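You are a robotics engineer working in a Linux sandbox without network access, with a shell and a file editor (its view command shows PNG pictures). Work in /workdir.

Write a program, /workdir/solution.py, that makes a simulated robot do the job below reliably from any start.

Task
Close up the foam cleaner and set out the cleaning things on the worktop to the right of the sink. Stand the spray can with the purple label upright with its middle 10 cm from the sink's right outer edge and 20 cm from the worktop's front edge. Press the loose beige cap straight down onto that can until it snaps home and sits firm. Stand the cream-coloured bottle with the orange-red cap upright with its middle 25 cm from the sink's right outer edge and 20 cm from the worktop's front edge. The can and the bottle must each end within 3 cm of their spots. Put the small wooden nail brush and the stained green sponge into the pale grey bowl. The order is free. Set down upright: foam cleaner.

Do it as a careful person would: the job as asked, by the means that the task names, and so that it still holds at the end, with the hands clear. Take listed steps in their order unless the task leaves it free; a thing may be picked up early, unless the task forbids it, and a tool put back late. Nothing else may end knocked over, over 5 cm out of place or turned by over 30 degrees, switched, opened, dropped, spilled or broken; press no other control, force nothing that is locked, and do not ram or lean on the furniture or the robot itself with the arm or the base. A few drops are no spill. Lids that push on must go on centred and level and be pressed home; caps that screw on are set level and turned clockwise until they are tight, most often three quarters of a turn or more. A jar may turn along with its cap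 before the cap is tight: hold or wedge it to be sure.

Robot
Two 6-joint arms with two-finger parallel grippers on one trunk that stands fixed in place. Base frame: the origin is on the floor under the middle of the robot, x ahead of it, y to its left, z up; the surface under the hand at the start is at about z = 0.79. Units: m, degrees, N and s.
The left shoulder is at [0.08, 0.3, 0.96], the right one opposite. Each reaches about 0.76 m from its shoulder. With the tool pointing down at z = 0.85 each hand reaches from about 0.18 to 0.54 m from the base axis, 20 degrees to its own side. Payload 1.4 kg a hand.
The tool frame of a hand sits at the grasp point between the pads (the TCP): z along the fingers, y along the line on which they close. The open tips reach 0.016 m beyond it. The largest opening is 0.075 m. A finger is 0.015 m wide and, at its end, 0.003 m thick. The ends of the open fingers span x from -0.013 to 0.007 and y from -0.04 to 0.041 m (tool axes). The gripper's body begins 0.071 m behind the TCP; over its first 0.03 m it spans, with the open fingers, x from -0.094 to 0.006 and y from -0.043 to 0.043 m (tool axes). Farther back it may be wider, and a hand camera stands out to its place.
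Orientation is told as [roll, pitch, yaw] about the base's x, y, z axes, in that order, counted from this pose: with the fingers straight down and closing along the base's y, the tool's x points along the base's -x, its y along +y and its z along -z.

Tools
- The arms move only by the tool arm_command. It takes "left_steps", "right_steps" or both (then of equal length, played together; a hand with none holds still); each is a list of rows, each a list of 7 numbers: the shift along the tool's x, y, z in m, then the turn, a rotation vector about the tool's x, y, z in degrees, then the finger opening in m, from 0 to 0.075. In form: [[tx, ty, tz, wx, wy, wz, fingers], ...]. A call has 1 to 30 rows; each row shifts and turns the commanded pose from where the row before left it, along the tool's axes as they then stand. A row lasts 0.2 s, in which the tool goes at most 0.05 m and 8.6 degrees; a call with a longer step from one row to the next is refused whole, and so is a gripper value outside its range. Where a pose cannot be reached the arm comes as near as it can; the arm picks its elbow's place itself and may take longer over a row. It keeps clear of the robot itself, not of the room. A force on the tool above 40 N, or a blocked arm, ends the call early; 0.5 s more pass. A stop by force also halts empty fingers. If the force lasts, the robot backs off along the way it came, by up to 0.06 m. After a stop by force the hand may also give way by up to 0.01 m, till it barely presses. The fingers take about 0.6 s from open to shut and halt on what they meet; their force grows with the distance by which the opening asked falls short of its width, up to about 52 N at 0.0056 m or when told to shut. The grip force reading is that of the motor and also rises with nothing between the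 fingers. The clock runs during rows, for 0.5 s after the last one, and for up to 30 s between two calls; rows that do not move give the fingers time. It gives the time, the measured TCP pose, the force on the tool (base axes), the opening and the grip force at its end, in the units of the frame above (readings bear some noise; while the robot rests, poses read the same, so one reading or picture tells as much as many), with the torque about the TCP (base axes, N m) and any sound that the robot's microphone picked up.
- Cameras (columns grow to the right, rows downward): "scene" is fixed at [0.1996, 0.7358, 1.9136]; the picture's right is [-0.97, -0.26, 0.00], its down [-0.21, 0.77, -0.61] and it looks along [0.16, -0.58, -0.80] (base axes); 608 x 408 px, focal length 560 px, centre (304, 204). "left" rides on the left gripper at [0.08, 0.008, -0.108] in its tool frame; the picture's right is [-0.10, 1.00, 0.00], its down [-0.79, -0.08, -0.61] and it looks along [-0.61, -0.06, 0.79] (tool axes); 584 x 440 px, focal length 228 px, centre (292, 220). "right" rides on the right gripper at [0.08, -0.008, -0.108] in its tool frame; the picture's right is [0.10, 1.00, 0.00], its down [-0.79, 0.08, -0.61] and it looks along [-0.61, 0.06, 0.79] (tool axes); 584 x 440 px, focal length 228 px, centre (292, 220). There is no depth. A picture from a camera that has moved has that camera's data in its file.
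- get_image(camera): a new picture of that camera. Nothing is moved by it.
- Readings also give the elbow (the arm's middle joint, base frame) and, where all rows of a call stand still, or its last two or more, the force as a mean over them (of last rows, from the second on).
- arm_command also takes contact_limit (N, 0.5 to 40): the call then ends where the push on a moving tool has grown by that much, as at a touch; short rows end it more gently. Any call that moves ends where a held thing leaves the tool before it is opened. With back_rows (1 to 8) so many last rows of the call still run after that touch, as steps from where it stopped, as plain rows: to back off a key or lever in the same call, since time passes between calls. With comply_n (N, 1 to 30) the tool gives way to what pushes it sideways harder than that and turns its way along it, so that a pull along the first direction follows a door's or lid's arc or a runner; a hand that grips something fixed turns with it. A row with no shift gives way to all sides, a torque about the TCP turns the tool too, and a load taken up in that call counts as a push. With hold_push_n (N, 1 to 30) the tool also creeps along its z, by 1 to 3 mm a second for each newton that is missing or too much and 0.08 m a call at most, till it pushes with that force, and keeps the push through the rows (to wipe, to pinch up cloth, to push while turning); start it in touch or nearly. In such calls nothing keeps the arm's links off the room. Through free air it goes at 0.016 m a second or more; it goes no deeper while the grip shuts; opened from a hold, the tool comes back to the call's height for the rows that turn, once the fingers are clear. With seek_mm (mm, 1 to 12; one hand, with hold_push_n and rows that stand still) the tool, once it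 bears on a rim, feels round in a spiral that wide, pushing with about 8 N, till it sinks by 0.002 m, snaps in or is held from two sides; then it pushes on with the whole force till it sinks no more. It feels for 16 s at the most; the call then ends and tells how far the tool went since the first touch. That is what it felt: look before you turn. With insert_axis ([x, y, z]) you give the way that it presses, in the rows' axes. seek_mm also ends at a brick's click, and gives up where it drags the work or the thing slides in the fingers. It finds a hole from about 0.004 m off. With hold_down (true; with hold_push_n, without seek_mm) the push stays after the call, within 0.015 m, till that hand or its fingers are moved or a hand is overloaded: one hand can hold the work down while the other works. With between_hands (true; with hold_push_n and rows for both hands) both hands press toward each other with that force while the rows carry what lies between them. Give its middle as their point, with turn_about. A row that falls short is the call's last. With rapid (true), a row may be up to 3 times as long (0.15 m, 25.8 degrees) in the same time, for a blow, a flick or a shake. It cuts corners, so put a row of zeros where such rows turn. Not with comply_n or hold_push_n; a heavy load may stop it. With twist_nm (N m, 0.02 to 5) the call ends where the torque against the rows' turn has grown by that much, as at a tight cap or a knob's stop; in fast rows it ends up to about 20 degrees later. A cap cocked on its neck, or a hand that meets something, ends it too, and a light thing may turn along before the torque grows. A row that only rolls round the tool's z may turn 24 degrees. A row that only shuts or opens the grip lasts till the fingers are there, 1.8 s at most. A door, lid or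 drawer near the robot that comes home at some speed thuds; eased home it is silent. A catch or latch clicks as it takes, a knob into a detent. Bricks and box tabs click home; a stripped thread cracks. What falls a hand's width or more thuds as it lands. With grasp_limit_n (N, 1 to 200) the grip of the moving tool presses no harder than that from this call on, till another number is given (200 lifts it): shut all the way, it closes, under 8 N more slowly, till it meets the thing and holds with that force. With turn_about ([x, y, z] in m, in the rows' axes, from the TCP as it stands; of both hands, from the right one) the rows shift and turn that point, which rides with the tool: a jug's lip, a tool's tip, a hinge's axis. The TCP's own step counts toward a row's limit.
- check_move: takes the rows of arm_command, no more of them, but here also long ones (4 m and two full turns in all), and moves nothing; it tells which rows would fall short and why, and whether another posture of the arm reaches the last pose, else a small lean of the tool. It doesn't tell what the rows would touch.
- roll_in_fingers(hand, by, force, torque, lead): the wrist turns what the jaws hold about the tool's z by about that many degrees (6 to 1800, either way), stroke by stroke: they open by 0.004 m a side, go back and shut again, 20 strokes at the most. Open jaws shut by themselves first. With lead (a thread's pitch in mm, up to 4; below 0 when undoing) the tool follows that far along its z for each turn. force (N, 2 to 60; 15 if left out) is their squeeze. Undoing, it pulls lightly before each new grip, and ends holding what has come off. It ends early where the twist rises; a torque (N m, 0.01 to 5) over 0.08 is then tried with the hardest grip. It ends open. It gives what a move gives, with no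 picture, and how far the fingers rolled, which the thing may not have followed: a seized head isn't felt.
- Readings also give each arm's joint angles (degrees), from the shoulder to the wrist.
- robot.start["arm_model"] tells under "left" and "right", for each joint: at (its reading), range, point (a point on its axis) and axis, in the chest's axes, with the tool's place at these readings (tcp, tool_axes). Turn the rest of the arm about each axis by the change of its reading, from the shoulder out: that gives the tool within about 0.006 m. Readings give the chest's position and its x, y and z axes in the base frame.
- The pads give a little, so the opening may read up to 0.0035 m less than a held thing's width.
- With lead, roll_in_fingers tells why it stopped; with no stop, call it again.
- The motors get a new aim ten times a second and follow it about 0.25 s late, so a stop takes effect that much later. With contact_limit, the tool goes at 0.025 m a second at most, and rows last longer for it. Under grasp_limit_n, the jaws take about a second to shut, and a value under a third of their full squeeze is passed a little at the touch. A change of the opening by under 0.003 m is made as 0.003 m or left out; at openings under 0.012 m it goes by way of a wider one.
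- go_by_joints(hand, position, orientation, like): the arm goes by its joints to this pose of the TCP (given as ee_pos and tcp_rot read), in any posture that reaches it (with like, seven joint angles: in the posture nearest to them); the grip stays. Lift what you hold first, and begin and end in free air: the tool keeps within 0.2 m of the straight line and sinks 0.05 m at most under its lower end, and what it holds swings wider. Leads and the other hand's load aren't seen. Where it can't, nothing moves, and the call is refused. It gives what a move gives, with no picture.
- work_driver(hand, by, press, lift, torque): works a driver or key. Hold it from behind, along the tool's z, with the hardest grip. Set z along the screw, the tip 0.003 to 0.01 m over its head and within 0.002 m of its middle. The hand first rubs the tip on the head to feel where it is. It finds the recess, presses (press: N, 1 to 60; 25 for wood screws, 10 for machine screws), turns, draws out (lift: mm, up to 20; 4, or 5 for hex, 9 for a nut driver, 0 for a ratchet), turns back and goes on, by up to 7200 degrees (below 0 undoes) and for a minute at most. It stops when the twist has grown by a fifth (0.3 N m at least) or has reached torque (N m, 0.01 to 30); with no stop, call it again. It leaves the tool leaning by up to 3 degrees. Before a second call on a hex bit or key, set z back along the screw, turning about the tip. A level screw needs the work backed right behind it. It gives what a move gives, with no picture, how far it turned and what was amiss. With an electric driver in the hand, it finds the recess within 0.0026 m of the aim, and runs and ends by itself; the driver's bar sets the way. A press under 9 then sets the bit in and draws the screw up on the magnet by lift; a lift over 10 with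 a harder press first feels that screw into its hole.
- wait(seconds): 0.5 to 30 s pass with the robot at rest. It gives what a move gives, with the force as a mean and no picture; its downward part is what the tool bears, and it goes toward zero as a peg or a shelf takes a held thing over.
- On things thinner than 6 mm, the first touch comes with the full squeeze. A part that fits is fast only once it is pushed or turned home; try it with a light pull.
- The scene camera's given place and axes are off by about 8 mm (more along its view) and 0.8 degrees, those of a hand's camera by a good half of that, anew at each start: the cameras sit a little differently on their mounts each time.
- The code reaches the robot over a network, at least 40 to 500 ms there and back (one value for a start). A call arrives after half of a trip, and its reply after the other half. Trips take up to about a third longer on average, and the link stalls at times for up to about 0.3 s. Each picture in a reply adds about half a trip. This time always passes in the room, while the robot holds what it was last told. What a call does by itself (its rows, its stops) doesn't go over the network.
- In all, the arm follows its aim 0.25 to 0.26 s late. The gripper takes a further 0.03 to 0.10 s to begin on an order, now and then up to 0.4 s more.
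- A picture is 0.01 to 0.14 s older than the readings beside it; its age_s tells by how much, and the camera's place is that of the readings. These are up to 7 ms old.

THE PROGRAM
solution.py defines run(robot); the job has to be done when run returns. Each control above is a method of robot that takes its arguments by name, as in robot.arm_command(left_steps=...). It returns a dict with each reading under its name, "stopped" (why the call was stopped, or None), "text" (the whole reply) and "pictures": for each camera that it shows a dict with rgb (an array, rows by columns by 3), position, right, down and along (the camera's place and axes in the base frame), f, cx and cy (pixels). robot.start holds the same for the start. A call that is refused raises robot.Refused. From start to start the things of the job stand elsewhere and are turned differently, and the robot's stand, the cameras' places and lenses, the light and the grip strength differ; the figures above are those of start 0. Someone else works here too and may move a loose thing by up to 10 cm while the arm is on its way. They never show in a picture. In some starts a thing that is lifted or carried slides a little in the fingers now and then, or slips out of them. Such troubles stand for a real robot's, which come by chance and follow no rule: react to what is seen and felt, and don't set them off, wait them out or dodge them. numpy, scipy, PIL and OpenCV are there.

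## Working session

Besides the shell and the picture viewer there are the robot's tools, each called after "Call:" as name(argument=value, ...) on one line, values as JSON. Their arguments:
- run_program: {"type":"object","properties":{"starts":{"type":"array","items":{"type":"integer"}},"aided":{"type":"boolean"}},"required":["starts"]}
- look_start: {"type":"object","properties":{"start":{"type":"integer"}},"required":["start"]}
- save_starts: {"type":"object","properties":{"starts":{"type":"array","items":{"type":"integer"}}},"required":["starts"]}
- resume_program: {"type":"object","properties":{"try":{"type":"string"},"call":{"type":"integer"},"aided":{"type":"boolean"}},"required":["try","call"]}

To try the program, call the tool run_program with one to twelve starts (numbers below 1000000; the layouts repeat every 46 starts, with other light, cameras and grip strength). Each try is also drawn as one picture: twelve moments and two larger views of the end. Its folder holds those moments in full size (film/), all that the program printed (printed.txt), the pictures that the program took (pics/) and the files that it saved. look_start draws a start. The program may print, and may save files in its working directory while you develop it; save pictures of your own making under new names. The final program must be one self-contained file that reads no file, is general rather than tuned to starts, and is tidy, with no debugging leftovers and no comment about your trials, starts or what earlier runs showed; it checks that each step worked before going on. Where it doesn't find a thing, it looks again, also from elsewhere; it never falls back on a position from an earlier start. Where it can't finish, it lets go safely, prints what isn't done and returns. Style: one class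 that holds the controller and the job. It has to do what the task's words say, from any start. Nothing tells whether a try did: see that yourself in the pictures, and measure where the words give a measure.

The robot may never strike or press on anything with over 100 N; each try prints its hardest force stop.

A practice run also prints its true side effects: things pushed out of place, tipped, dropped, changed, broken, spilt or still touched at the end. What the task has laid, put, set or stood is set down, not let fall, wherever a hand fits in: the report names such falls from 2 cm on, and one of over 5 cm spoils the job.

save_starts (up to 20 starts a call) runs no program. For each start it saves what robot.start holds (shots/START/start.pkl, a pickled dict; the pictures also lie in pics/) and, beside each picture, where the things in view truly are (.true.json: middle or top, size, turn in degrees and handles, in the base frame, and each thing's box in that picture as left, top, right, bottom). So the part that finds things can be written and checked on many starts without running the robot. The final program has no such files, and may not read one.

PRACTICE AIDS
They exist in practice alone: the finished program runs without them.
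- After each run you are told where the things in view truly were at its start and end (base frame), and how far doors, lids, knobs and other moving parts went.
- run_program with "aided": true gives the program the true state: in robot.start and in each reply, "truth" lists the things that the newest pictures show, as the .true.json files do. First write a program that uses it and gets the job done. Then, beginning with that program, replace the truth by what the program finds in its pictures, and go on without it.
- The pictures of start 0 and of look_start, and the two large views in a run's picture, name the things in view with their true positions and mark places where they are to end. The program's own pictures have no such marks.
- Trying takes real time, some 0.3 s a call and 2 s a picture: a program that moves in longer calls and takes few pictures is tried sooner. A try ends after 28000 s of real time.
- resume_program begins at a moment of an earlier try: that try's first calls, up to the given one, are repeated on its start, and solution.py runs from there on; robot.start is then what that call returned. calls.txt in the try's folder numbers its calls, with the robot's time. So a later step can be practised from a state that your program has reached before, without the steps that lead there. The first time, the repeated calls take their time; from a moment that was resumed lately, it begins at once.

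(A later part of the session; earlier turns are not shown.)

```bash
cd /workdir; cat src/45_things.py src/50_move.py
```

```text
    def likeness(self, view, colour):
        """How well each pixel of a view matches a colour, from 0 to 1."""
        if colour not in view.colours:
            mean, spread = np.array(colour, np.float32)
            apart = (blur(self.colour(view), 0.8) - mean) / spread
            view.colours[colour] = np.exp(-0.25 * (apart ** 2).sum(axis=-1))
        return view.colours[colour]

    def tint(self, thing, views):
        """How well the better half of a thing's patch shows its colour in the better views."""
        kind = thing.kind
        patch = hull(loop(0, kind.ring), loop(0, 0.9 * kind.ring)) + kind.patch
        shares = []
        for view in views:
            pixels, depth = project(view, (thing.place + patch @ thing.axes.T)[None])
            seen = sample(view.clear, pixels) * (depth > 0.03)
            if seen.sum() >= 12:
                shares.append(better_half(sample(self.likeness(view, kind.colour), pixels)[seen > 0]))
        return better_half(shares) if shares else 0.0

    def sightings(self, name, kind, views):
        """The likeliest poses of a thing on the worktop, going by its colour alone."""
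        plane = sheet(self.corner + [0, -kind.span, kind.patch[2]], [1, 0, 0], [0, 1, 0],
                      WORKTOP_DEPTH, kind.span + 0.06, 0.003)
        seen = [rectify(view, view.clear.astype(np.float32), plane) for view in views]
        votes = sum(rectify(view, self.likeness(view, kind.colour), plane) * weight
                    for view, weight in zip(views, seen)) / (sum(seen) + 0.5)
        smooth = blur(votes, 0.6 * kind.radius / plane.cell)
        cells = np.moveaxis(np.mgrid[:votes.shape[0], :votes.shape[1]][::-1], 0, -1)
        for _ in range(4):
            _, peak, _, cell = cv2.minMaxLoc(smooth)
            apart = np.linalg.norm(cells - cell, axis=-1) * plane.cell
            blob = cells[(apart < 0.06) & (votes >= 0.7 * peak)]
            smooth[apart < kind.radius + 0.015] = 0
            if peak > 0.06 and len(blob) > 2:
                long_way = heading_of(np.linalg.eigh(np.cov(blob.T))[1][:, 1])
                for axes in turn(2, long_way + np.array(kind.turns or [0])):
                    place = plane.corner + np.array(cell) @ plane.steps - axes @ kind.patch
                    yield thing_at(name, kind, place, axes)

    def edge_profiles(self, view, points, moves, origin, near_side):
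        """Contrast across the outline of a convex piece, and how the moves shift that outline."""
        pixels, depth = project(view, points)
        near = (depth > 0.02) & (np.abs(pixels - view.centre).max(axis=1) < 3 * view.f)
        if near.sum() < 16:
            return None
        points, pixels, depth = points[near], pixels[near], depth[near]
        order = cv2.convexHull(pixels.astype(np.float32), returnPoints=False).ravel()
        order = np.r_[order, order[0]]
        along = np.r_[0, np.cumsum(np.linalg.norm(np.diff(pixels[order], axis=0), axis=1))]
        stations = np.arange(0.01, along[-1], max(4.0, along[-1] / 90))
        side = np.searchsorted(along, stations) - 1
        share = ((stations - along[side]) / np.diff(along)[side])[:, None]
        near, far = share / depth[order[side + 1], None], (1 - share) / depth[order[side], None]
        spots = (points[order[side + 1]] * near + points[order[side]] * far) / (near + far)
        tangent = unit(pixels[order[side + 1]] - pixels[order[side]])
        normal, at = tangent[:, ::-1] * [1, -1], project(view, spots)[0]
        shifts = np.column_stack([
            ((project(view, spots + move[:3] + np.cross(move[3:], spots - origin))[0] - at)
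             * normal).sum(axis=1) for move in moves])
        reach = int(min(np.abs(shifts).sum(axis=1).max() * FIT_STEPS, 70)) + 6
        line = at[:, None] + np.arange(-reach, reach + 1)[:, None] * normal[:, None]
        profile = sum(sample(self.colour(view), line + k * tangent[:, None])
                      for k in (-1.5, 0, 1.5)) / (3 * COLOUR_NOISE)
        step = np.linalg.norm(cv2.filter2D(profile, -1, STEP_FILTER), axis=-1)
        valid = cv2.erode(sample(view.clear, line), np.ones((1, 5), np.uint8))
        if near_side:
            valid[((spots - points.mean(axis=0)) * (view.place - spots)).sum(axis=1) < 0] = 0
        contrast = valid * (step / (step + 2) - PLAIN_CONTRAST)
        spread = max(0.4 * np.abs(shifts).mean(axis=0).max(), 0.1)
        return cv2.GaussianBlur(contrast, (0, 1), spread), valid, shifts

    def past_others(self, thing, view):
        """A view with all that is known to stand in front of a thing masked out."""
        def away(one):
            return np.linalg.norm((one.place - view.place)[:2])

        clear = view.clear.copy()
        for other in self.things.values():
            if other.name != thing.name and other.name != "bowl" and away(other) < away(thing) - 0.04:
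                paint(clear, view, points_of(other), rim=5)
        return altered(view, clear=clear)

    def fit(self, thing, views, moves):
        """Shift a thing by multiples of the given moves till its outlines lie on edges."""
        views = [self.past_others(thing, view) for view in views]
        grid = np.array(list(itertools.product(range(-FIT_STEPS, FIT_STEPS + 1), repeat=len(moves))))
        score, weight, count = -0.001 * (grid ** 2).sum(axis=1), np.zeros(len(grid)), 0
        kind = thing.kind
        pieces = [(outline, False) for outline in kind.outlines] + [(band, True) for band in kind.bands]
        for view, (piece, near_side) in itertools.product(views, pieces):
            profiles = self.edge_profiles(view, thing.place + piece @ thing.axes.T, moves, thing.place, near_side)
            if profiles is not None:
                contrast, valid, shifts = profiles
                where = np.stack(np.broadcast_arrays(shifts @ grid.T + contrast.shape[1] // 2,
                                                     np.arange(len(shifts))[:, None]), axis=-1)
                score += sample(contrast, where).sum(axis=0)
                weight += sample(valid, where).sum(axis=0)
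                count += len(shifts)
        best = score.argmax()
        move = grid[best] @ moves
        fitted = thing_at(thing.name, kind, thing.place + move[:3], spin(move[3:]) @ thing.axes)
        fitted.support, fitted.contrast = score[best], score[best] / (weight[best] + 15)
        fitted.seen, fitted.tint = weight[best] / max(count, 1), self.tint(fitted, views)
        fitted.sureness = fitted.contrast / kind.contrast + 0.4 * fitted.tint
        return fitted

    def refine(self, thing, views, moves, steps):
        for step in steps:
            thing = self.fit(thing, views, moves * step)
        return thing

    def fit_standing(self, thing, views, steps=(0.0025, 0.001, 0.0004)):
        """Refine the pose of a thing that stands on a level surface."""
        moves = np.diag([1, 1, 0, 0, 0, 20.0])[[0, 1, 5] if thing.kind.turns else [0, 1]]
        return self.refine(thing, views, moves, steps)

    def fit_leaning(self, thing, views):
        """Refine the pose of a thing that may lie on or lean against another."""
        for step in (0.003, 0.002, 0.001, 0.0005):
            thing = self.fit(thing, views, step * np.eye(6)[:3])
            turns, foot = 20 * thing.axes.T, -thing.axes @ thing.kind.patch
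            thing = self.fit(thing, views, step * np.hstack([np.cross(turns, foot), turns]))
        return thing

    def best_match(self, rough, views, leaning):
        """The best of some roughly fitted poses of a thing, refined; None if none will do."""
        def merit(thing):
            return thing.support * thing.tint ** 0.5

        if not rough:
            return None
        rough = sorted(rough, key=merit, reverse=True)
        thing = self.fit_standing(rough[0], views)
        if leaning:
            tilted = [self.fit_leaning(seed, views) for seed in rough[:8]]
            tilted = max([thing, *filter(self.has_room, tilted)], key=merit)
            self.note("flat", merit(thing), "leaning", merit(tilted))  #DEV
            thing = tilted if merit(tilted) > 1.15 * merit(thing) else thing
        self.note("search", thing.name, thing.place * 1000, heading_of(thing.axes[:, 0]), tilt_of(thing.axes), thing.kind.patch[2], thing.contrast, float(thing.tint), thing.sureness)  #DEV
        self.best = thing  #DEV
        return thing if thing.sureness > 0.95 and thing.tint > 0.3 else None

    def search(self, name, views, fallen=()):
        """A thing on the worktop right of the sink, upright or as one of the fallen kinds, or None."""
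        others = self.things_blocks(skip=[name])
        rough = [self.fit_standing(seed, views, (0.004, 0.002))
                 for kind in [self.kinds[name], *fallen] for seed in self.sightings(name, kind, views)]
        rough = [thing for thing in rough
                 if not len(others) or distances(thing.place + 0.02 * UP, others) > 0.008]
        if name == "cap" and "can" in self.things:
            rough.append(self.cap_on_can(views))
        return self.best_match(rough, views, bool(fallen))

    def past_bowl(self, view):
        """A view with the bowl's rim and near wall masked out."""
        shown, foot = np.ones_like(view.clear), self.things["bowl"].place
        paint(shown, view, foot + 1.04 * hull(*KINDS["bowl"].outlines))
        paint(shown, view, foot + loop(*BOWL_WALL[-1] - [0, 0.006]), 1)
        return altered(view, clear=view.clear * shown)

    def search_bowl(self, name, views):
        """A thing that has fallen into the bowl, against its wall or onto its rim, or None."""
        views, rough = [self.past_bowl(view) for view in views], []
        for kind, facing, (place, slope) in itertools.product(
                [KINDS[name], *FALLEN[name]], turn(2, np.arange(0, 360, 30)), BOWL_RESTS):
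            seed = thing_at(name, kind, self.things["bowl"].place + facing @ place, facing @ turn(1, -slope))
            rough.append(self.fit_standing(seed, views, (0.003, 0.0015)))
        return self.best_match([thing for thing in rough if self.over_bowl(thing)], views, True)

    def has_room(self, thing):
        """Whether a pose keeps a thing above the worktop and, in the bowl, within its wall."""
        points = points_of(thing) - TOP * UP
        if self.over_bowl(thing):
            across = 2 * np.linalg.norm((points - self.things["bowl"].place)[:, :2], axis=1)
            if (across > np.interp(points[:, 2], *BOWL_WALL.T, right=np.inf) + 0.008).any():
                return False
        return points[:, 2].min() > -0.004

    def over_bowl(self, thing, within=0.078):
        return "bowl" in self.things and np.linalg.norm((thing.place - self.things["bowl"].place)[:2]) < within

    def cap_on_can(self, views):
        """The cap fitted on top of the can: level, unless it plainly hangs askew to some side."""
        def fitted(place, axes):
            seed = thing_at("cap", KINDS["cap"], self.things["can"].place + place, axes)
            return self.fit_standing(seed, views, (0.001,))

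        level, (place, tilt) = fitted((CAP_SEAT + 0.002) * UP, np.eye(3)), CAP_ASKEW
        askew = max((fitted(facing @ place, facing @ turn(1, tilt)) for facing in turn(2, np.arange(0, 360, 30))),
                    key=lambda fit: fit.support)
        self.note("cap level", level.support, "askew", askew.support)  #DEV
        return askew if askew.support > 1.15 * level.support + 1 else level

    def things_blocks(self, skip):
        return np.vstack([np.zeros((0, 8))] + [
            placed(thing.kind.blocks, thing.place, heading_of(thing.axes[:, 0]))
            for name, thing in self.things.items() if name not in skip])

    # -------------------------------------------------------------------- moving

    def send(self, arm, rows, **options):
        """Play rows on one arm; a stop leaves the arm's state as it then reads."""
        for first in range(0, len(rows), 30):
            steps = {arm.hand + "_steps": np.array(rows[first:first + 30]).tolist()}
            try:
                self.reading = self.robot.arm_command(**steps, **options)
            except self.robot.Refused as refusal:
                reason = str(refusal)
            else:
                self.snapped |= "heard: snap" in self.reading["text"]
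                short = "out of reach" in self.reading["text"]
                reason = "a pose was out of reach" if short else self.reading["stopped"]
            if reason:
                self.take_stock(arm)
                raise RuntimeError(reason.split(";")[0])

    def take_stock(self, arm):
        """Command an arm to stay where it has come to rest."""
        self.reading = self.robot.wait(seconds=0.5)
        arm.load = max(arm.load, 0.0) if self.holds(arm) else 0.0
        arm.aims, arm.goal = self.joints(arm), self.pose(arm)
        arm.lead, arm.trim = np.zeros(6), np.zeros(6)
        axes, places = forward(arm.hand, arm.aims + arm.load * lift_per_newton(arm.hand, arm.aims))
        arm.command = places[4], axes
        with contextlib.suppress(self.robot.Refused):
            self.reading = self.robot.go_by_joints(
                hand=arm.hand, position=places[4].tolist(), like=self.reading[arm.hand + "_joint angles"],
                orientation=Rotation.from_matrix(axes @ POINTING_DOWN).as_euler("xyz", degrees=True).tolist())

    def drive(self, arm, places, axes, loads):
        """Send the tool through true poses, making up for the joints' softness and friction."""
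        q = true_joints(arm.hand, places, axes, arm.error, loads)[0]
        aims = q + arm.trim + loads[:, None] * lift_per_newton(arm.hand, q)
        rows = []
        for step, angles in zip(np.diff(np.vstack([arm.aims, q]), axis=0), aims):
            arm.lead = np.clip(arm.lead + 2 * step, -JOINT_LAG, JOINT_LAG)
            facing, joints = forward(arm.hand, angles + arm.lead)
            shift, turning = compose(invert(arm.command), (joints[4], facing))
            twist = spin_of(turning)
            count = 1 + int(max(np.linalg.norm(shift) / 0.048, np.linalg.norm(twist) / 0.145))
            rows += [[*(shift / count @ spin(twist * k / count)), *np.degrees(twist / count), arm.opening]
                     for k in range(count)]
            arm.command = joints[4], facing
        arm.aims, arm.goal, arm.load = q[-1], (places[-1], axes[-1]), loads[-1]
        self.send(arm, rows)

    def glide(self, arm, goal, pace=0.008, bends=np.zeros((1, 5)), load=None):
        """Move smoothly to a true pose at about pace per row, and shift to another load."""
        share = np.linspace(0, 1, 41)
        covered = np.r_[0, np.cumsum(strides(*route(arm.goal, goal, bends, share)) + 1e-6)]
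        change = 0.0 if load is None else load - arm.load
        count = int(np.clip(2 + covered[-1] / pace + min(abs(change), 6), 2, 30))
        taken = np.r_[eased(min(count, 8)), np.ones(max(count - 8, 0))]
        arm.trim = arm.trim * np.exp(-covered[-1] / 0.4)
        self.drive(arm, *route(arm.goal, goal, bends, np.interp(eased(count) * covered[-1], covered, share)),
                   arm.load + change * taken)

    def settle(self, arm, within=0.0012):
        """Trim the command till the tool, in free air, rests on its goal."""
        for _ in range(5):
            gap = pose_gap(self.pose(arm), arm.goal)
            self.note("  settle", gap * ([1000] * 3 + [57.3] * 3))  #DEV
            if np.linalg.norm(gap * [1, 1, 1, 0.1, 0.1, 0.1]) < within:
                return
            arm.trim = np.clip(arm.trim + 0.85 * (arm.aims - self.joints(arm)), -2.5, 2.5)
            self.glide(arm, arm.goal)

    def fingers(self, arm, opening, force=40):
        arm.opening = opening
        self.send(arm, [[0.0] * 6 + [opening]] * 2, grasp_limit_n=force)

    def holds(self, arm):
        """Whether the fingers stand as far apart as the thing that they should have."""
        if arm.held is None:
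            return False
        width = arm.held.kind.grip.width
        return 0.45 * width - 0.003 < self.width(arm) < width + 0.009

    def scenery(self, skip=()):
        return np.vstack([placed(KEEP_OUT, self.corner, 0), self.things_blocks(skip)])

    def obstacles(self, arm, skip=()):
        """Blocks for all that an arm has to stay clear of, the other arm included."""
        other = self.other(arm)
        centres, radii = self.body(other, self.joints(other), OPEN)
        return np.vstack([self.scenery(skip)] + [
            block(z - radius, z + radius, 2 * radius, at=(x, y))
            for (x, y, z), radius in zip(centres, radii) if not 0.006 < radius <= 0.02])

    def other(self, arm):
        return self.arms["left" if arm.hand == "right" else "right"]

    def strain(self, arm, poses, blocks, held, opening):
        """How tight true tool poses are for the arm, and the least room that each one leaves."""
        q, leeway = true_joints(arm.hand, *poses, arm.error)
        centres, radii = self.body(arm, q, opening)
        leeway = np.minimum(leeway, distances(centres[..., -1, :], ROBOT_BODY) - radii[-1])
        if held is not None:
            points = points_of(held)[::2]
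            centres = np.concatenate([centres, poses[0][..., None, :] + points @ poses[1].mT], axis=-2)
            radii = np.r_[radii, np.full(len(points), 0.001)]
        room = np.minimum(distances(centres, blocks) - radii, 3 * (centres[..., 2] - radii - TOP))
        tight = np.exp(-np.maximum(room, -0.03) / 0.008) - 100 * np.minimum(room, 0)
        cost = (0.7 * tight.max(axis=-1) + 0.05 * tight.sum(axis=-1)
                + np.exp(-np.maximum(leeway, -0.03) / 0.008) - 100 * np.minimum(leeway, 0))
        return cost + 0.02 * (q[..., 4] / 40) ** 2, np.minimum(room.min(axis=-1), leeway)

    def travel(self, arm, goal, skip=()):
        """Go to a true pose by the best way round all obstacles; a load is kept level and low."""
        blocks, held = self.obstacles(arm, skip), arm.held
        opening = self.width(arm)
        share = np.linspace(0, 1, 33)

        def judge(bends):
            poses = route(arm.goal, goal, bends, share)
            cost, room = self.strain(arm, poses, blocks, held, opening)
            if held is not None:
                cost = cost + 4 * (poses[0] + poses[1] @ held.place)[..., 2]
            steps = strides(*poses)
            total = ((1 + 10 * (cost[:, 1:] + cost[:, :-1] - 2 * cost.min())) * steps).sum(axis=1)
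            needed = np.minimum(0.004, room[:, :1] + 0.15 * np.cumsum(steps, axis=1))
            lacking = np.maximum(needed - room[:, 1:], 0).max(axis=1)
            return total + 1000 * lacking, room, lacking

        spread = np.array([0.05, 0.05, 0.05, 12, 0 if held else 12]) / np.arange(1, 5)[:, None]
        elite = np.zeros((2, 4, 5))
        elite[1, 0, 2] = 0.06
        for _ in range(14):
            bends = np.concatenate([
                elite[:2], elite.mean(axis=0) + spread * self.random.standard_normal((38, 4, 5))])
            totals, room, lacking = judge(bends)
            order = totals.argsort()
            elite, room, lacking = bends[order[:7]], room[order[0]], lacking[order[0]]
            spread = 0.6 * spread + 0.4 * elite.std(axis=0)
            if room.min() > 0.03 and not elite[0].any():
                break
        self.note("travel", arm.hand, goal[0] * 1000, "room", room[[0, room.argmin(), -1]] * 1000)  #DEV
        if lacking > 0.004:
            raise RuntimeError("there is no clear way for the arm")
        self.glide(arm, goal, 0.012 if held or room.min() < 0.015 else 0.024, elite[0],
                   held.kind.grip.weight if held else 0.0)

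    def park(self, arm):
        side = SIDE[arm.hand]
        goal = np.array([0.21, 0.52 * side, 1.03]), aim(55 * side, 65)
        if np.linalg.norm(arm.goal[0] - goal[0]) > 0.01:
            self.travel(arm, goal)
```

```bash
cd /workdir; cat src/55_find.py src/60_hand.py
```

```text
    # ------------------------------------------------------------------- finding

    def survey(self):
        """Look over the worktop with all cameras, calibrate the arms and find the things."""
        views = [self.make_view(hand, self.robot.start["pictures"][hand]) for hand in SIDE]
        for k, (hand, place, *angles) in enumerate(SURVEY):
            arm = self.arms[hand]
            self.glide(arm, true_tool(hand, inverse(hand, np.array(place), aim(*angles))[0], arm.error), 0.025)
            views.append(self.look(hand))
            if k == 3:
                views.append(self.look("scene"))
        self.calibrate(views)
        self.note("corner", self.corner * 1000, [view.agreed for view in views])  #DEV
        for arm in self.arms.values():
            arm.goal = true_tool(arm.hand, arm.aims, arm.error)
        if any(sum(view.name == hand for view in self.map) < 3 for hand in SIDE):
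            raise RuntimeError("the pictures of the worktop do not fit together")
        names = ("can", "bottle", "holder", "bowl", "brush", "sponge", "cap")
        for name in names:
            self.spot(name, views)
        for view in views:
            view.colours.clear()
        for name in names:
            if name not in self.things:
                with contextlib.suppress(RuntimeError):
                    self.find(name)

    def spot(self, name, views):
        """Search some views for a thing and note where it is; False if they do not show it."""
        fallen = FALLEN.get(name, ()) if self.drops[name] else ()
        found = [self.search(name, views, fallen)]
        if fallen and "bowl" in self.things:
            found.append(self.search_bowl(name, views))
        thing = max(filter(None, found), key=lambda thing: thing.sureness, default=None)
        if thing is not None:
            askew = tilt_of(thing.axes) > 1 or fallen and self.over_bowl(thing)
            self.things[name] = levelled(thing) if askew else thing
        return thing is not None

    def recheck(self, name, view):
        """Fit a thing afresh near where it was last seen; False if it is not there."""
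        thing = self.fit_standing(self.things[name], [view])
        self.note("recheck", name, (thing.place - self.things[name].place) * 1000, thing.contrast, float(thing.tint), thing.sureness)  #DEV
        if thing.sureness > SURE:
            self.things[name] = thing
        return thing.sureness > SURE

    def confirm(self, name, view):
        """Whether a view shows a thing near where it was last seen; if not, it is found anew."""
        there = self.recheck(name, view)
        if not there:
            self.find(name, [view])
        return there

    def glance(self):
        """See in the scene camera whether anything has left its place, and find it again."""
        view = self.look("scene")
        for name in list(self.things):
            thing = self.fit_standing(self.things[name], [view], (0.001,))
            if thing.seen > 0.6 and thing.sureness < SURE and thing.contrast < 0.7 * thing.kind.contrast:
                self.note("GONE", name, thing.contrast, float(thing.tint), thing.seen)  #DEV
                with contextlib.suppress(RuntimeError):
                    self.find(name)

    def middle(self, name):
        thing = self.things[name]
        return thing.place + thing.axes @ thing.kind.patch

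    def view_of(self, point, seen_from=()):
        """Take a hand's picture of a point, from another side than the given views."""
        options = []
        for arm in self.arms.values():
            if self.other(arm).held:
                continue
            outward = heading_of(point - arm_base(arm.hand))
            turns, pitch, away = np.array(list(itertools.product(
                range(-45, 61, 15), (25, 40, 55, 70), (0.24, 0.3, 0.38)))).T
            turns *= -SIDE[arm.hand]
            axes = aim(outward + turns, pitch)
            eyes = point - away[:, None] * aim(outward + turns, pitch - 12)[..., 2]
            places = eyes - axes @ CAMERA_PLACE[arm.hand]
            blocks = self.obstacles(arm)
            cost, room = self.strain(arm, (places, axes), blocks, arm.held, OPEN)
            sight = point + unit(eyes - point) * np.linspace(0.06, away, 12)[..., None]
            cost += 3 * np.clip(1 - distances(sight, blocks).min(axis=0) / 0.025, 0, 2) + 2 * away
            cost += 0.5 * np.linalg.norm(places - arm.goal[0], axis=1) + 10 * (room < 0.015)
            for view in seen_from:
                cost += 2 * np.exp(-np.linalg.norm(eyes - view.place, axis=1) / 0.1)
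            options += [(cost[k], arm, (places[k], axes[k])) for k in [cost.argmin()]]
        _, arm, pose = min(options, key=lambda option: option[0])
        self.park(self.other(arm))
        self.travel(arm, pose)
        return self.look(arm.hand)

    def find(self, name, views=()):
        """Look for a thing from more and more sides till two looks in a row have shown it."""
        views = [*views, self.look("scene")]
        points = [self.corner + place for place in HIDING_PLACES]
        if name in self.things:
            points = [self.middle(name)] * 2 + points
        seen = self.spot(name, views)
        for point in points:
            views.append(self.view_of(self.middle(name) if seen else point, views))
            before, seen = seen, self.spot(name, views[-4:])
            if before and seen:
                return
        if not seen:
            self.things.pop(name, None)
            raise RuntimeError(f"the {name} was not found")

    def seen_in_bowl(self, name, view):
        """Whether a view, or else one from another side, shows a thing's colour inside the bowl."""
        inside = hull(*(loop(z, across) for z in (0.025, 0.04, 0.06, 0.08) for across in (0.03, 0.06, 0.09)))
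        for again in (False, True):
            if again:
                view = self.view_of(self.middle("bowl"), [view])
                self.confirm("bowl", view)
            pixels = project(view, (self.things["bowl"].place + inside)[None])[0]
            seen = sample(view.clear, pixels)
            alike = np.max([self.likeness(view, kind.colour) for kind in [KINDS[name], *FALLEN[name]]], axis=0)
            share = (sample(alike, pixels) * seen).sum() / (seen.sum() + 20)
            self.note("in bowl", name, float(share), int(seen.sum()))  #DEV
            if share > 0.04:
                return True
        return False

    # ------------------------------------------------------------------ handling

    def grips(self, arm, thing, blocks):
        """Tool poses for taking a thing, with their costs and the least room on the way in."""
        grip = thing.kind.grip
        if grip.along is None:
            headings = heading_of(thing.place - arm_base(arm.hand)) + np.arange(-45, 46, 5)
        else:
            headings = heading_of(thing.axes[:, 0]) + grip.along + np.array([0, 180])
        heading, height, pitch, shift, lean = np.array(list(itertools.product(
            headings, grip.heights, grip.pitches, grip.shifts, grip.leans))).T
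        places = (thing.place + thing.axes @ grip.at + height[:, None] * UP
                  + shift[:, None] * turn(2, heading)[..., 0])
        axes = turn(2, heading) @ turn(0, lean) @ aim(0, pitch)
        way = drawn_off(grip, (places, np.array([axes] * 3)), np.linspace(0, APPROACH, 3)[:, None, None])
        cost, room = self.strain(arm, way, blocks, None, grip.opening)
        cost = (cost.max(axis=0) + cost.mean(axis=0) + 0.002 * np.abs(pitch - grip.pitches[1])
                + 10 * (height - grip.heights[0]) + (shift / 0.035) ** 2 + (lean / 20) ** 2)
        self.tried = np.array([pitch, height * 1000, shift * 1000, lean, room.min(axis=0) * 1000]).T  #DEV
        return places, axes, cost, room.min(axis=0)

    def room_to_grip(self, thing, blocks):
        return max(self.grips(arm, thing, blocks)[3].max() for arm in self.arms.values())

    def choose_grip(self, name, targets):
        """The arm, and the thing's pose in its hand, that suit both taking and setting down."""
        thing, options = self.things[name], []
        here, there = self.scenery(["bowl"] if self.over_bowl(thing) else []), self.scenery([name, "bowl"])
        for arm in self.arms.values():
            places, axes, cost, room = self.grips(arm, thing, here)
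            for k in np.argsort(cost)[:16]:
                if room[k] > BRUSHING:
                    hold = compose(invert((places[k], axes[k])), (thing.place, thing.axes))
                    ends = self.strain(arm, compose(targets, invert(hold)), there, None, thing.kind.grip.opening)[0]
                    options.append((cost[k] + 2 * ends.min(), arm, hold))
                    options[-1] += (self.tried[k],)  #DEV
        if not options:
            raise RuntimeError(f"the {name} is out of reach")
        best = min(options, key=lambda option: option[0])
        self.note("grip", name, best[1].hand, best[0], len(options), best[3])  #DEV
        return best[1:3]

    def home_in(self, arm, name, hold):
        """Bring the open fingers round a thing, looking on the way; False if it has gone."""
        grip = self.things[name].kind.grip

        def grasp(back):
            thing = self.things[name]
            return drawn_off(grip, compose((thing.place, thing.axes), invert(hold)), back)

        def close_in(back):
            self.glide(arm, grasp(back), 0.006)
            self.settle(arm, 0.003 if back else 0.002)

        self.travel(arm, grasp(APPROACH))
        if arm.opening != grip.opening:
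            self.fingers(arm, grip.opening)
        for back in grip.looks:
            if back < APPROACH:
                close_in(back)
            before, view = self.things[name].place, self.look(arm.hand)
            if not self.recheck(name, view) or np.linalg.norm(self.things[name].place - before) > 0.012:
                self.glide(arm, backed(drawn_off(grip, arm.goal, APPROACH - back), up=0.01))
                self.find(name, [view])
                return False
        close_in(0.0)
        return True

    def pick(self, name, targets):
        """Grip a thing and lift it just off the worktop; return the arm that holds it."""
        for _ in range(3):
            arm, hold = self.choose_grip(name, targets)
            self.park(self.other(arm))
            if self.home_in(arm, name, hold):
                break
        else:
            raise RuntimeError(f"the {name} does not keep its place")
        arm.held = thing_at(name, self.things.pop(name).kind, *hold)
        grip = arm.held.kind.grip
        self.fingers(arm, 0.0, grip.force)
        self.note("gripped", name, self.width(arm) * 1000, self.reading[arm.hand + "_gripper_force"])  #DEV
        self.check_hold(arm)
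        self.glide(arm, backed(arm.goal, up=0.014), 0.005, load=min(grip.weight, STANDING_LOAD))
        self.note("  lifted", (self.pose(arm)[0] - arm.goal[0]) * 1000, self.reading[arm.hand + "_wrist_force"])  #DEV
        self.see_held(arm)
        return arm

    def check_hold(self, arm):
        if not self.holds(arm):
            raise RuntimeError(f"the {arm.held.name} is not in the fingers")

    def track(self, arm, view):
        """Fit a held thing, which may slide and swing between the pads and go oval in their grip."""
        held, tool = arm.held, self.tool_in(view)
        place, axes = compose(tool, (held.place, held.axes))
        across, closing, along = tool[1].T
        squeeze = max(1 - (self.width(arm) + 0.003) / held.kind.grip.width, 0)
        oval = np.eye(3) - squeeze * np.outer(closing, closing)
        moves = np.array([np.r_[across, 0, 0, 0], np.r_[along, 0, 0, 0],
                          8 * np.r_[np.cross(closing, place - tool[0]), closing]])

        def fitted(drop, *steps):
            return self.refine(thing_at(held.name, held.kind, place - drop * UP, oval @ axes), [view], moves, steps)

        thing = fitted(0.0, *held.kind.grip.tracking)
        slid = max((fitted(drop, 0.002, 0.001, 0.0003) for drop in (0.0, 0.025)), key=lambda fit: fit.support)
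        self.note("held", thing.name, self.width(arm) * 1000, (thing.place - place) * 1000, thing.support, thing.contrast, "slid", (slid.place - place) * 1000, tilt_of(np.linalg.solve(oval, slid.axes)), slid.support, slid.contrast)  #DEV
        if slid.support > 1.2 * thing.support + 2 and slid.contrast > 1.3 * thing.contrast + 0.02:
            thing = slid
            self.note("SLID")  #DEV
        if thing.contrast > 0.2:
            axes = Rotation.from_matrix(np.linalg.solve(oval, thing.axes)).as_matrix()
            held.place, held.axes = compose(invert(tool), (thing.place, axes))

    def see_held(self, arm):
        """See how a thing lies in the fingers; return the view with that thing masked out."""
        self.check_hold(arm)
        view, held = self.look(arm.hand), arm.held
        if held.kind.grip.tracking:
            self.track(arm, view)
        place, axes = self.tool_in(view)
        paint(view.clear, view, place + points_of(held) @ axes.T, rim=9)
        return view

    def carry(self, arm, targets, skip=()):
        """Carry the held thing to the easiest of some poses, and return that pose."""
        held = arm.held
        poses = compose(targets, invert((held.place, held.axes)))
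        cost = self.strain(arm, poses, self.obstacles(arm, skip), held, OPEN)[0]
        turning = np.linalg.norm(spin_of(poses[1] @ arm.goal[1].T), axis=1)
        best = (cost + 0.05 * turning).argmin()
        self.travel(arm, (poses[0][best], poses[1][best]))
        return targets[0][best], targets[1][best]

    def hold_at(self, arm, place, axes, within=0.003):
        """Bring the held thing to a pose close by."""
        self.glide(arm, compose((place, axes), invert((arm.held.place, arm.held.axes))), 0.006)
        self.settle(arm, within)

    def set_down(self, arm, depth, opening=OPEN):
        """Lower the held thing by up to depth, hand over its weight and let go."""
        start = arm.goal
        for down in np.arange(0.005, depth + 0.001, 0.005):
            self.glide(arm, backed(start, up=-down))
            above = self.pose(arm)[0][2] - arm.goal[0][2]
            self.note("  lower", down * 1000, above * 1000, self.reading[arm.hand + "_wrist_force"])  #DEV
            if above > 0.008:
                self.glide(arm, backed(arm.goal, up=above - 0.003))
                break
        self.glide(arm, arm.goal, load=0.0)
        self.let_go(arm, opening)

    def let_go(self, arm, opening=OPEN):
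        """Open the fingers and draw back; the thing is taken to stand below where it was."""
        held = arm.held
        place, axes = compose(self.pose(arm), (held.place, held.axes))
        self.note("release", held.name, place * 1000, tilt_of(axes))  #DEV
        self.things[held.name] = thing_at(held.name, held.kind, np.r_[place[:2], TOP], turn(2, heading_of(axes[:, 0])))
        arm.held = None
        self.fingers(arm, opening)
        self.glide(arm, backed(drawn_off(held.kind.grip, arm.goal, APPROACH), up=0.005), 0.007)
        if opening < OPEN:
            self.fingers(arm, OPEN)

    @staticmethod
    def any_way_round(place):
        headings = np.arange(0, 360, 10)
        return np.tile(place, (len(headings), 1)), turn(2, headings)

    def stand_at(self, arm, targets):
        """Carry the held thing to one of some poses on the worktop and stand it there."""
        held = arm.held
        place, axes = self.carry(arm, (targets[0] + 0.014 * UP, targets[1]))
        self.see_held(arm)
        self.hold_at(arm, place - 0.011 * UP, axes)
        self.set_down(arm, 0.005, held.kind.grip.opening)
        self.confirm(held.name, self.look(arm.hand))

    def move(self, name, targets):
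        self.stand_at(self.pick(name, (targets[0] + 0.014 * UP, targets[1])), targets)

    def spot_blocks(self):
        return placed([block(0, 0.25, 0.07, at=spot) for spot in SPOTS.values()], self.corner, 0)

    def free_spot(self, name, near):
        """Poses on the nearest free part of the worktop that has room for a thing."""
        spots = self.corner + np.array(list(itertools.product(
            np.arange(0.07, 0.4, 0.01), np.arange(-0.55, -0.05, 0.01), [0])))
        room = distances(spots + 0.02 * UP, np.vstack([self.scenery([name]), self.spot_blocks()]))
        return self.any_way_round(
            spots[(np.linalg.norm(spots - near, axis=1) + 10 * np.maximum(0.085 - room, 0)).argmin()])

    def free_hand(self, arm, in_place):
        """Put down what a hand still holds, on a free spot or in place, and open it."""
        held = arm.held
        if held is None:
            if arm.opening < OPEN:
                self.glide(arm, arm.goal, load=0.0)
                self.glide(arm, backed(arm.goal, 0.04, 0.015))
                self.fingers(arm, OPEN)
        elif not self.holds(arm):
            self.drops[held.name] += 1
            self.let_go(arm)
            self.find(held.name)
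        elif in_place or held.name == "holder":
            self.set_down(arm, compose(arm.goal, (held.place, held.axes))[0][2] - TOP, held.kind.grip.opening)
            self.find(held.name)
        else:
            self.glide(arm, backed(arm.goal, up=0.008))
            self.stand_at(arm, self.free_spot(held.name, arm.goal[0]))

    def recover(self):
        """After trouble, make sure that both hands are empty and open."""
        for arm, in_place in itertools.product(self.arms.values(), (False, False, True, True)):
            with contextlib.suppress(RuntimeError):
                self.free_hand(arm, in_place)
```

```bash
cd /workdir; cat src/70_job.py src/90_run.py; cat dev/rec.py; cat dev/sumup.sh
```

```text
    # ----------------------------------------------------------------------- job

    def know(self, *names):
        """Bring up to date where everything stands, and find these things if need be."""
        self.glance()
        for name in names:
            if name not in self.things:
                self.find(name)

    def stays_in_bowl(self, name):
        """Whether a thing has got into the bowl and cannot well be taken up and laid in anew."""
        if name not in self.things:
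            return self.seen_in_bowl(name, self.view_of(self.middle("bowl")))
        return self.over_bowl(self.things[name], 0.04) and (bool(self.in_bowl) or self.drops[name] > 2)

    def into_bowl(self, name):
        """Lay a thing into the bowl, to one side so that the next finds room beside it."""
        first = next(iter(self.in_bowl.values()), None)

        def targets(height):
            places, axes = self.any_way_round(self.things["bowl"].place + height * UP)
            if first is None:
                return places + 0.014 * axes[..., 1], axes
            return places[:2] - 0.012 * first[:, 1], first @ turn(2, np.array([0, 180]))

        self.know("bowl")
        if self.stays_in_bowl(name):
            self.in_bowl[name] = self.things.pop(name).axes if name in self.things else np.eye(3)
            return
        if name not in self.things:
            self.find(name)
        arm = self.pick(name, targets(0.04))
        for _ in range(3):
            before = self.things["bowl"].place
            place, axes = self.carry(arm, targets(0.08), skip=["bowl"])
            if self.confirm("bowl", self.see_held(arm)):
                break
        else:
            raise RuntimeError("the bowl does not keep its place")
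        place = place + self.things["bowl"].place - before
        self.hold_at(arm, place - (0.045 if first is None else 0.01) * UP, axes)
        self.set_down(arm, 0.04, min(arm.held.kind.grip.width + 0.012, OPEN))
        del self.things[name]
        if not self.seen_in_bowl(name, self.look(arm.hand)):
            raise RuntimeError(f"the {name} is not seen in the bowl")
        self.in_bowl[name] = axes

    def on_spot(self, name):
        return (name in self.things
                and np.linalg.norm((self.things[name].place - self.corner)[:2] - SPOTS[name]) < ON_SPOT)

    def make_way(self, name, spot):
        """Stand the chopstick holder aside, so that a hand gets at what is behind it."""
        holder, others = self.things["holder"], self.scenery(["holder", name])
        foot = loop(0.02, 0.096, 0.076, 0.02) @ holder.axes.T
        taken = np.vstack([self.scenery(["holder"]), placed(KINDS[name].blocks, spot, 0)])

        def cost(place):
            aside = thing_at("holder", holder.kind, place, holder.axes)
            own = placed(holder.kind.blocks, place, heading_of(holder.axes[:, 0]))
            lacking = [0.015 - self.room_to_grip(self.things[name], np.vstack([others, own])),
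                       0.015 - self.room_to_grip(aside, taken),
                       0.025 - distances(place + foot, taken).min(), place[1] - self.corner[1] + 0.07]
            return np.linalg.norm(place - holder.place) + 10 * np.maximum(lacking, 0).sum()

        places = holder.place + list(itertools.product((-0.03, -0.06, -0.09), np.arange(-0.1, 0.1, 0.03), [0]))
        self.holder_home = self.holder_home or holder
        self.move("holder", (min(places, key=cost)[None], holder.axes[None]))
        self.find(name)

    def holder_is_back(self):
        if self.holder_home is None:
            return True
        holder = self.things.get("holder")
        return holder is not None and (np.linalg.norm(holder.place - self.holder_home.place) < 0.025
                                       and holder.axes[:, 0] @ self.holder_home.axes[:, 0] > 0.96)

    def put_holder_back(self):
        self.know("holder")
        self.move("holder", (self.holder_home.place[None] - [0.01, 0, 0], self.holder_home.axes[None]))

    def stand(self, name):
        """Stand a thing on its spot, once nothing is in the way."""
        self.know(name)
        spot = self.corner + [*SPOTS[name], 0]
        for other in {"can", "cap", "bottle", "brush", "sponge"} & set(self.things) - {name}:
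            blocks = self.things_blocks(skip=set(self.things) - {other})
            if distances(spot + 0.02 * UP, blocks) < 0.05:
                self.move(other, self.free_spot(other, self.things[other].place))
        room, without = (self.room_to_grip(self.things[name], self.scenery(skip)) for skip in ([], ["holder"]))
        if room <= BRUSHING < without:
            self.make_way(name, spot)
        self.move(name, self.any_way_round(spot))
        self.note("stood", name, (self.things[name].place - spot) * 1000)  #DEV
        if not self.on_spot(name):
            raise RuntimeError(f"the {name} has missed its spot")

    def set_cap(self):
        """Set the cap on the can, centred and level."""
        def above(height):
            return self.things["can"].place + (CAP_SEAT + height) * UP

        arm = self.pick("cap", self.any_way_round(above(0.02)))
        for _ in range(3):
            axes = self.carry(arm, self.any_way_round(above(0.06)))[1]
            if self.confirm("can", self.see_held(arm)):
                break
        else:
            raise RuntimeError("the can does not keep its place")
        self.hold_at(arm, above(0.045), axes)
        for _ in range(3):
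            self.hold_at(arm, above(0.02), axes, 0.002)
            if not self.recheck("can", self.see_held(arm)):
                self.glide(arm, backed(arm.goal, up=0.04))
                raise RuntimeError("the can is not under the cap")
            place = compose(arm.goal, (arm.held.place, arm.held.axes))[0]
            self.note("cap off", (place - above(0.02)) * 1000)  #DEV
            if np.linalg.norm(place - above(0.02)) < 0.003:
                break
        self.hold_at(arm, above(0.008), axes, 0.0015)
        self.set_down(arm, 0.01)
        view = self.look(arm.hand)
        self.things["cap"] = self.cap_on_can([view])
        if not self.spot("cap", [view]):
            self.find("cap", [view])

    def take_cap_off(self):
        """Lift the cap off the can and stand it on the worktop."""
        spot = self.free_spot("cap", self.things["cap"].place)
        arm = self.pick("cap", spot)
        self.glide(arm, backed(arm.goal, up=0.04), 0.006)
        self.stand_at(arm, spot)
        self.find("cap")

    def cap_state(self):
        cap = self.things["cap"]
        if cap.place[2] < TOP + CAP_SEAT / 2:
            return "off"
        return "level" if cap.kind is KINDS["cap"] else "askew"

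    def press_cap(self):
        """Press on the middle of the cap with shut fingers, harder and harder till it snaps.

        Return a view of the result, and whether the cap has gone home. One that stands too high or
        gives way to a side is askew, and is pressed no further.
        """
        top, options = self.things["can"].place + (CAP_SEAT + 0.048) * UP, []
        for arm in self.arms.values():
            axes = aim(heading_of(top - arm_base(arm.hand)), np.arange(76, 50, -4))
            places = top - axes @ [0.002, 0, 0.016]
            cost = self.strain(arm, (places + 0.015 * UP, axes), self.scenery(), None, 0.0)[0]
            cost += 0.03 * np.arange(len(cost)) + 0.5 * np.linalg.norm(top - arm.goal[0])
            options += [(cost[k], arm, (places[k], axes[k])) for k in [cost.argmin()]]
        _, arm, touch = min(options, key=lambda option: option[0])
        self.park(self.other(arm))
        self.fingers(arm, 0.0, 10)
        self.travel(arm, backed(touch, up=0.015))
        self.settle(arm, 0.002)
        self.glide(arm, touch, 0.004)
        gaps = []
        for force in range(3, 36, 4):
            firm = self.snapped and force > 12
            self.glide(arm, touch, load=-force)
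            gaps.append(self.pose(arm)[0] - touch[0])
            self.note("press", force, gaps[-1] * 1000, self.reading[arm.hand + "_wrist_force"], self.snapped)  #DEV
            level = self.snapped or gaps[0][2] < 0.0055
            steady = np.linalg.norm((gaps[-1] - gaps[0])[:2]) < 0.005 and gaps[-1][2] > -0.008
            if firm or not (level and steady):
                break
        self.glide(arm, touch, load=0.0)
        self.glide(arm, backed(touch, 0.02, 0.015))
        self.fingers(arm, OPEN)
        return self.look(arm.hand), self.snapped or level and steady

    def close_can(self):
        """Put the cap on the can and press it home."""
        self.know("can", "cap")
        if self.cap_state() == "askew" and not self.snapped:
            self.take_cap_off()
        if self.cap_state() == "off":
            self.snapped = False
            self.set_cap()
        if self.cap_state() != "level" and not self.snapped:
            raise RuntimeError(f"the cap is {self.cap_state()}")
        view, home = self.press_cap()
        if not home:
            self.find("cap", [view])
            if self.cap_state() == "level":
                self.things["cap"] = levelled(self.things["cap"])
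            raise RuntimeError("the cap has not snapped home")
        del self.things["cap"]
        self.kinds["can"] = self.things["can"].kind = KINDS["capped can"]
        self.confirm("can", view)

    def review(self):
        """Look once more at all that is done, and take the hands away."""
        for name in ("can", "bottle", "bowl"):
            if name in self.things:
                view = self.view_of(self.middle(name))
                self.confirm(name, view)
                if name == "bowl" and self.in_bowl and not self.seen_in_bowl([*self.in_bowl][-1], view):
                    self.in_bowl.popitem()
        for arm in self.arms.values():
            self.park(arm)
        self.reviewed = True

    def open_steps(self):
        """What is still to do, in order."""
        steps = [
            ("put the brush into the bowl", "brush" in self.in_bowl, lambda: self.into_bowl("brush")),
            ("put the sponge into the bowl", "sponge" in self.in_bowl, lambda: self.into_bowl("sponge")),
            ("stand the can on its spot", self.on_spot("can"), lambda: self.stand("can")),
            ("put the chopstick holder back", self.holder_is_back(), self.put_holder_back),
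            ("press the cap onto the can", self.kinds["can"] is KINDS["capped can"], self.close_can),
            ("stand the bottle on its spot", self.on_spot("bottle"), lambda: self.stand("bottle")),
            ("check the result", self.reviewed, self.review),
        ]
        return {what: step for what, done, step in steps if not done}

    def work(self):
        """Do each step till it has worked or its tries are used up; say what is left undone."""
        tries = collections.Counter()
        try:
            self.survey()
            while steps := [step for step in self.open_steps().items() if tries[step[0]] < TRIES]:
                what, step = steps[0]
                tries[what] += 1
                self.reviewed = False
                try:
                    step()
                except RuntimeError as trouble:
                    print(f"A try to {what} has failed: {trouble}.")
                    self.note("TROUBLE", trouble)  #DEV
                    self.recover()
        except Exception as error:
            print(f"The job is given up: {error}.")
            import traceback; print(traceback.format_exc()[-700:])  #DEV
            self.recover()
        for what in self.open_steps():
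            print(f"Not done: {what}.")


def run(robot):
    CleaningJob(robot).work()


import pickle, traceback, time, copy
class Recorder:
    def __init__(s, robot):
        s._r=robot; s.start=robot.start; s.Refused=robot.Refused; s.log=[('start',{},robot.start)]; s.lines=[]; s.views=[]; s.job=None
    def __getattr__(s,name):
        f=getattr(s._r,name)
        def call(**kw):
            r=f(**kw); s.log.append((name,kw,{a:b for a,b in r.items() if a!='pictures'})); return r
        return call
    def note(s,text,job):
        s.job=job; s.lines.append('%d|%d %s'%(len(s.log)-1,len(s.views)-1,text))
    def view(s,v):
        j=s.job
        s.views.append(Record(name=v.name,rgb=v.rgb,f=v.f,centre=v.centre,place=v.place,axes=v.axes,clear=v.clear.copy(),call=len(s.log)-1,q=getattr(v,'q',None),
            things=copy.deepcopy(j.things) if j else {}, arms=copy.deepcopy(j.arms) if j else {}))
    def save(s):
        import resource; s.lines.append('peak MB %d cpu %.0f'%(resource.getrusage(0).ru_maxrss/1024,time.process_time()))
        open('notes.txt','w').write('\n'.join(s.lines)+'\n')
        pickle.dump([(n,k,{a:b for a,b in r.items() if a!='pictures'}) for n,k,r in s.log],open('log.pkl','wb'))
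        j=s.job
        for v in (j.map if j else []): v.colours={}
        pickle.dump((s.views,{k:v for k,v in j.__dict__.items() if k not in('robot','last_view')} if j else {}),open('views.pkl','wb'))
_run=run
def run(robot):
    r=Recorder(robot)
    try: _run(r)
    except Exception: print(traceback.format_exc()[-500:])
    finally: r.save()
#!/bin/bash
# sumup.sh NNN : events of a batch
for d in /workdir/runs/$1_*; do echo "== ${d##*_}: $(grep -E 'TROUBLE|GONE|SLID|stood' $d/notes.txt | sed -E 's/ +/ /g; s/\[ /[/; s/ 0\. ?\]/]/' | cut -c1-60 | tr '\n' ';')"; done
```

```bash
cd /workdir; cat src/*.py | grep -v '#DEV$' > /tmp/final.py; python3 -m py_compile /tmp/final.py && echo compiles; python3 -m pyflakes /tmp/final.py 2>&1 | head; wc -l /tmp/final.py; awk 'length>110{print FILENAME":"FNR": "length": "$0}' /tmp/final.py; awk 'length>100' /tmp/final.py | wc -l; cat dev/ed.py
```

```text
compiles
python3.13: No module named pyflakes
1763 /tmp/final.py
/tmp/final.py:520: 115: HIDING_PLACES = [(0.5, -0.2, 0.1), (0.33, -0.12, 0.06), (0.12, -0.2, 0.04), (0.25, -0.5, 0.04), (0.5, -0.12, 0.12)]
/tmp/final.py:943: 114:             profiles = self.edge_profiles(view, thing.place + piece @ thing.axes.T, moves, thing.place, near_side)
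/tmp/final.py:1029: 111:         return "bowl" in self.things and np.linalg.norm((thing.place - self.things["bowl"].place)[:2]) < within
/tmp/final.py:1038: 114:         askew = max((fitted(facing @ place, facing @ turn(1, tilt)) for facing in turn(2, np.arange(0, 360, 30))),
/tmp/final.py:1202: 111:             self.glide(arm, true_tool(hand, inverse(hand, np.array(place), aim(*angles))[0], arm.error), 0.025)
/tmp/final.py:1311: 111:             alike = np.max([self.likeness(view, kind.colour) for kind in [KINDS[name], *FALLEN[name]]], axis=0)
/tmp/final.py:1349: 116:                     ends = self.strain(arm, compose(targets, invert(hold)), there, None, thing.kind.grip.opening)[0]
/tmp/final.py:1414: 116:             return self.refine(thing_at(held.name, held.kind, place - drop * UP, oval @ axes), [view], moves, steps)
/tmp/final.py:1465: 119:         self.things[held.name] = thing_at(held.name, held.kind, np.r_[place[:2], TOP], turn(2, heading_of(axes[:, 0])))
/tmp/final.py:1590: 111:         places = holder.place + list(itertools.product((-0.03, -0.06, -0.09), np.arange(-0.1, 0.1, 0.03), [0]))
/tmp/final.py:1614: 111:         room, without = (self.room_to_grip(self.things[name], self.scenery(skip)) for skip in ([], ["holder"]))
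55
def sub(f,a,b,n=1):
    s=open('/workdir/src/'+f).read(); assert s.count(a)>=1,(f,a); open('/workdir/src/'+f,'w').write(s.replace(a,b) if n==0 else s.replace(a,b,n))
```

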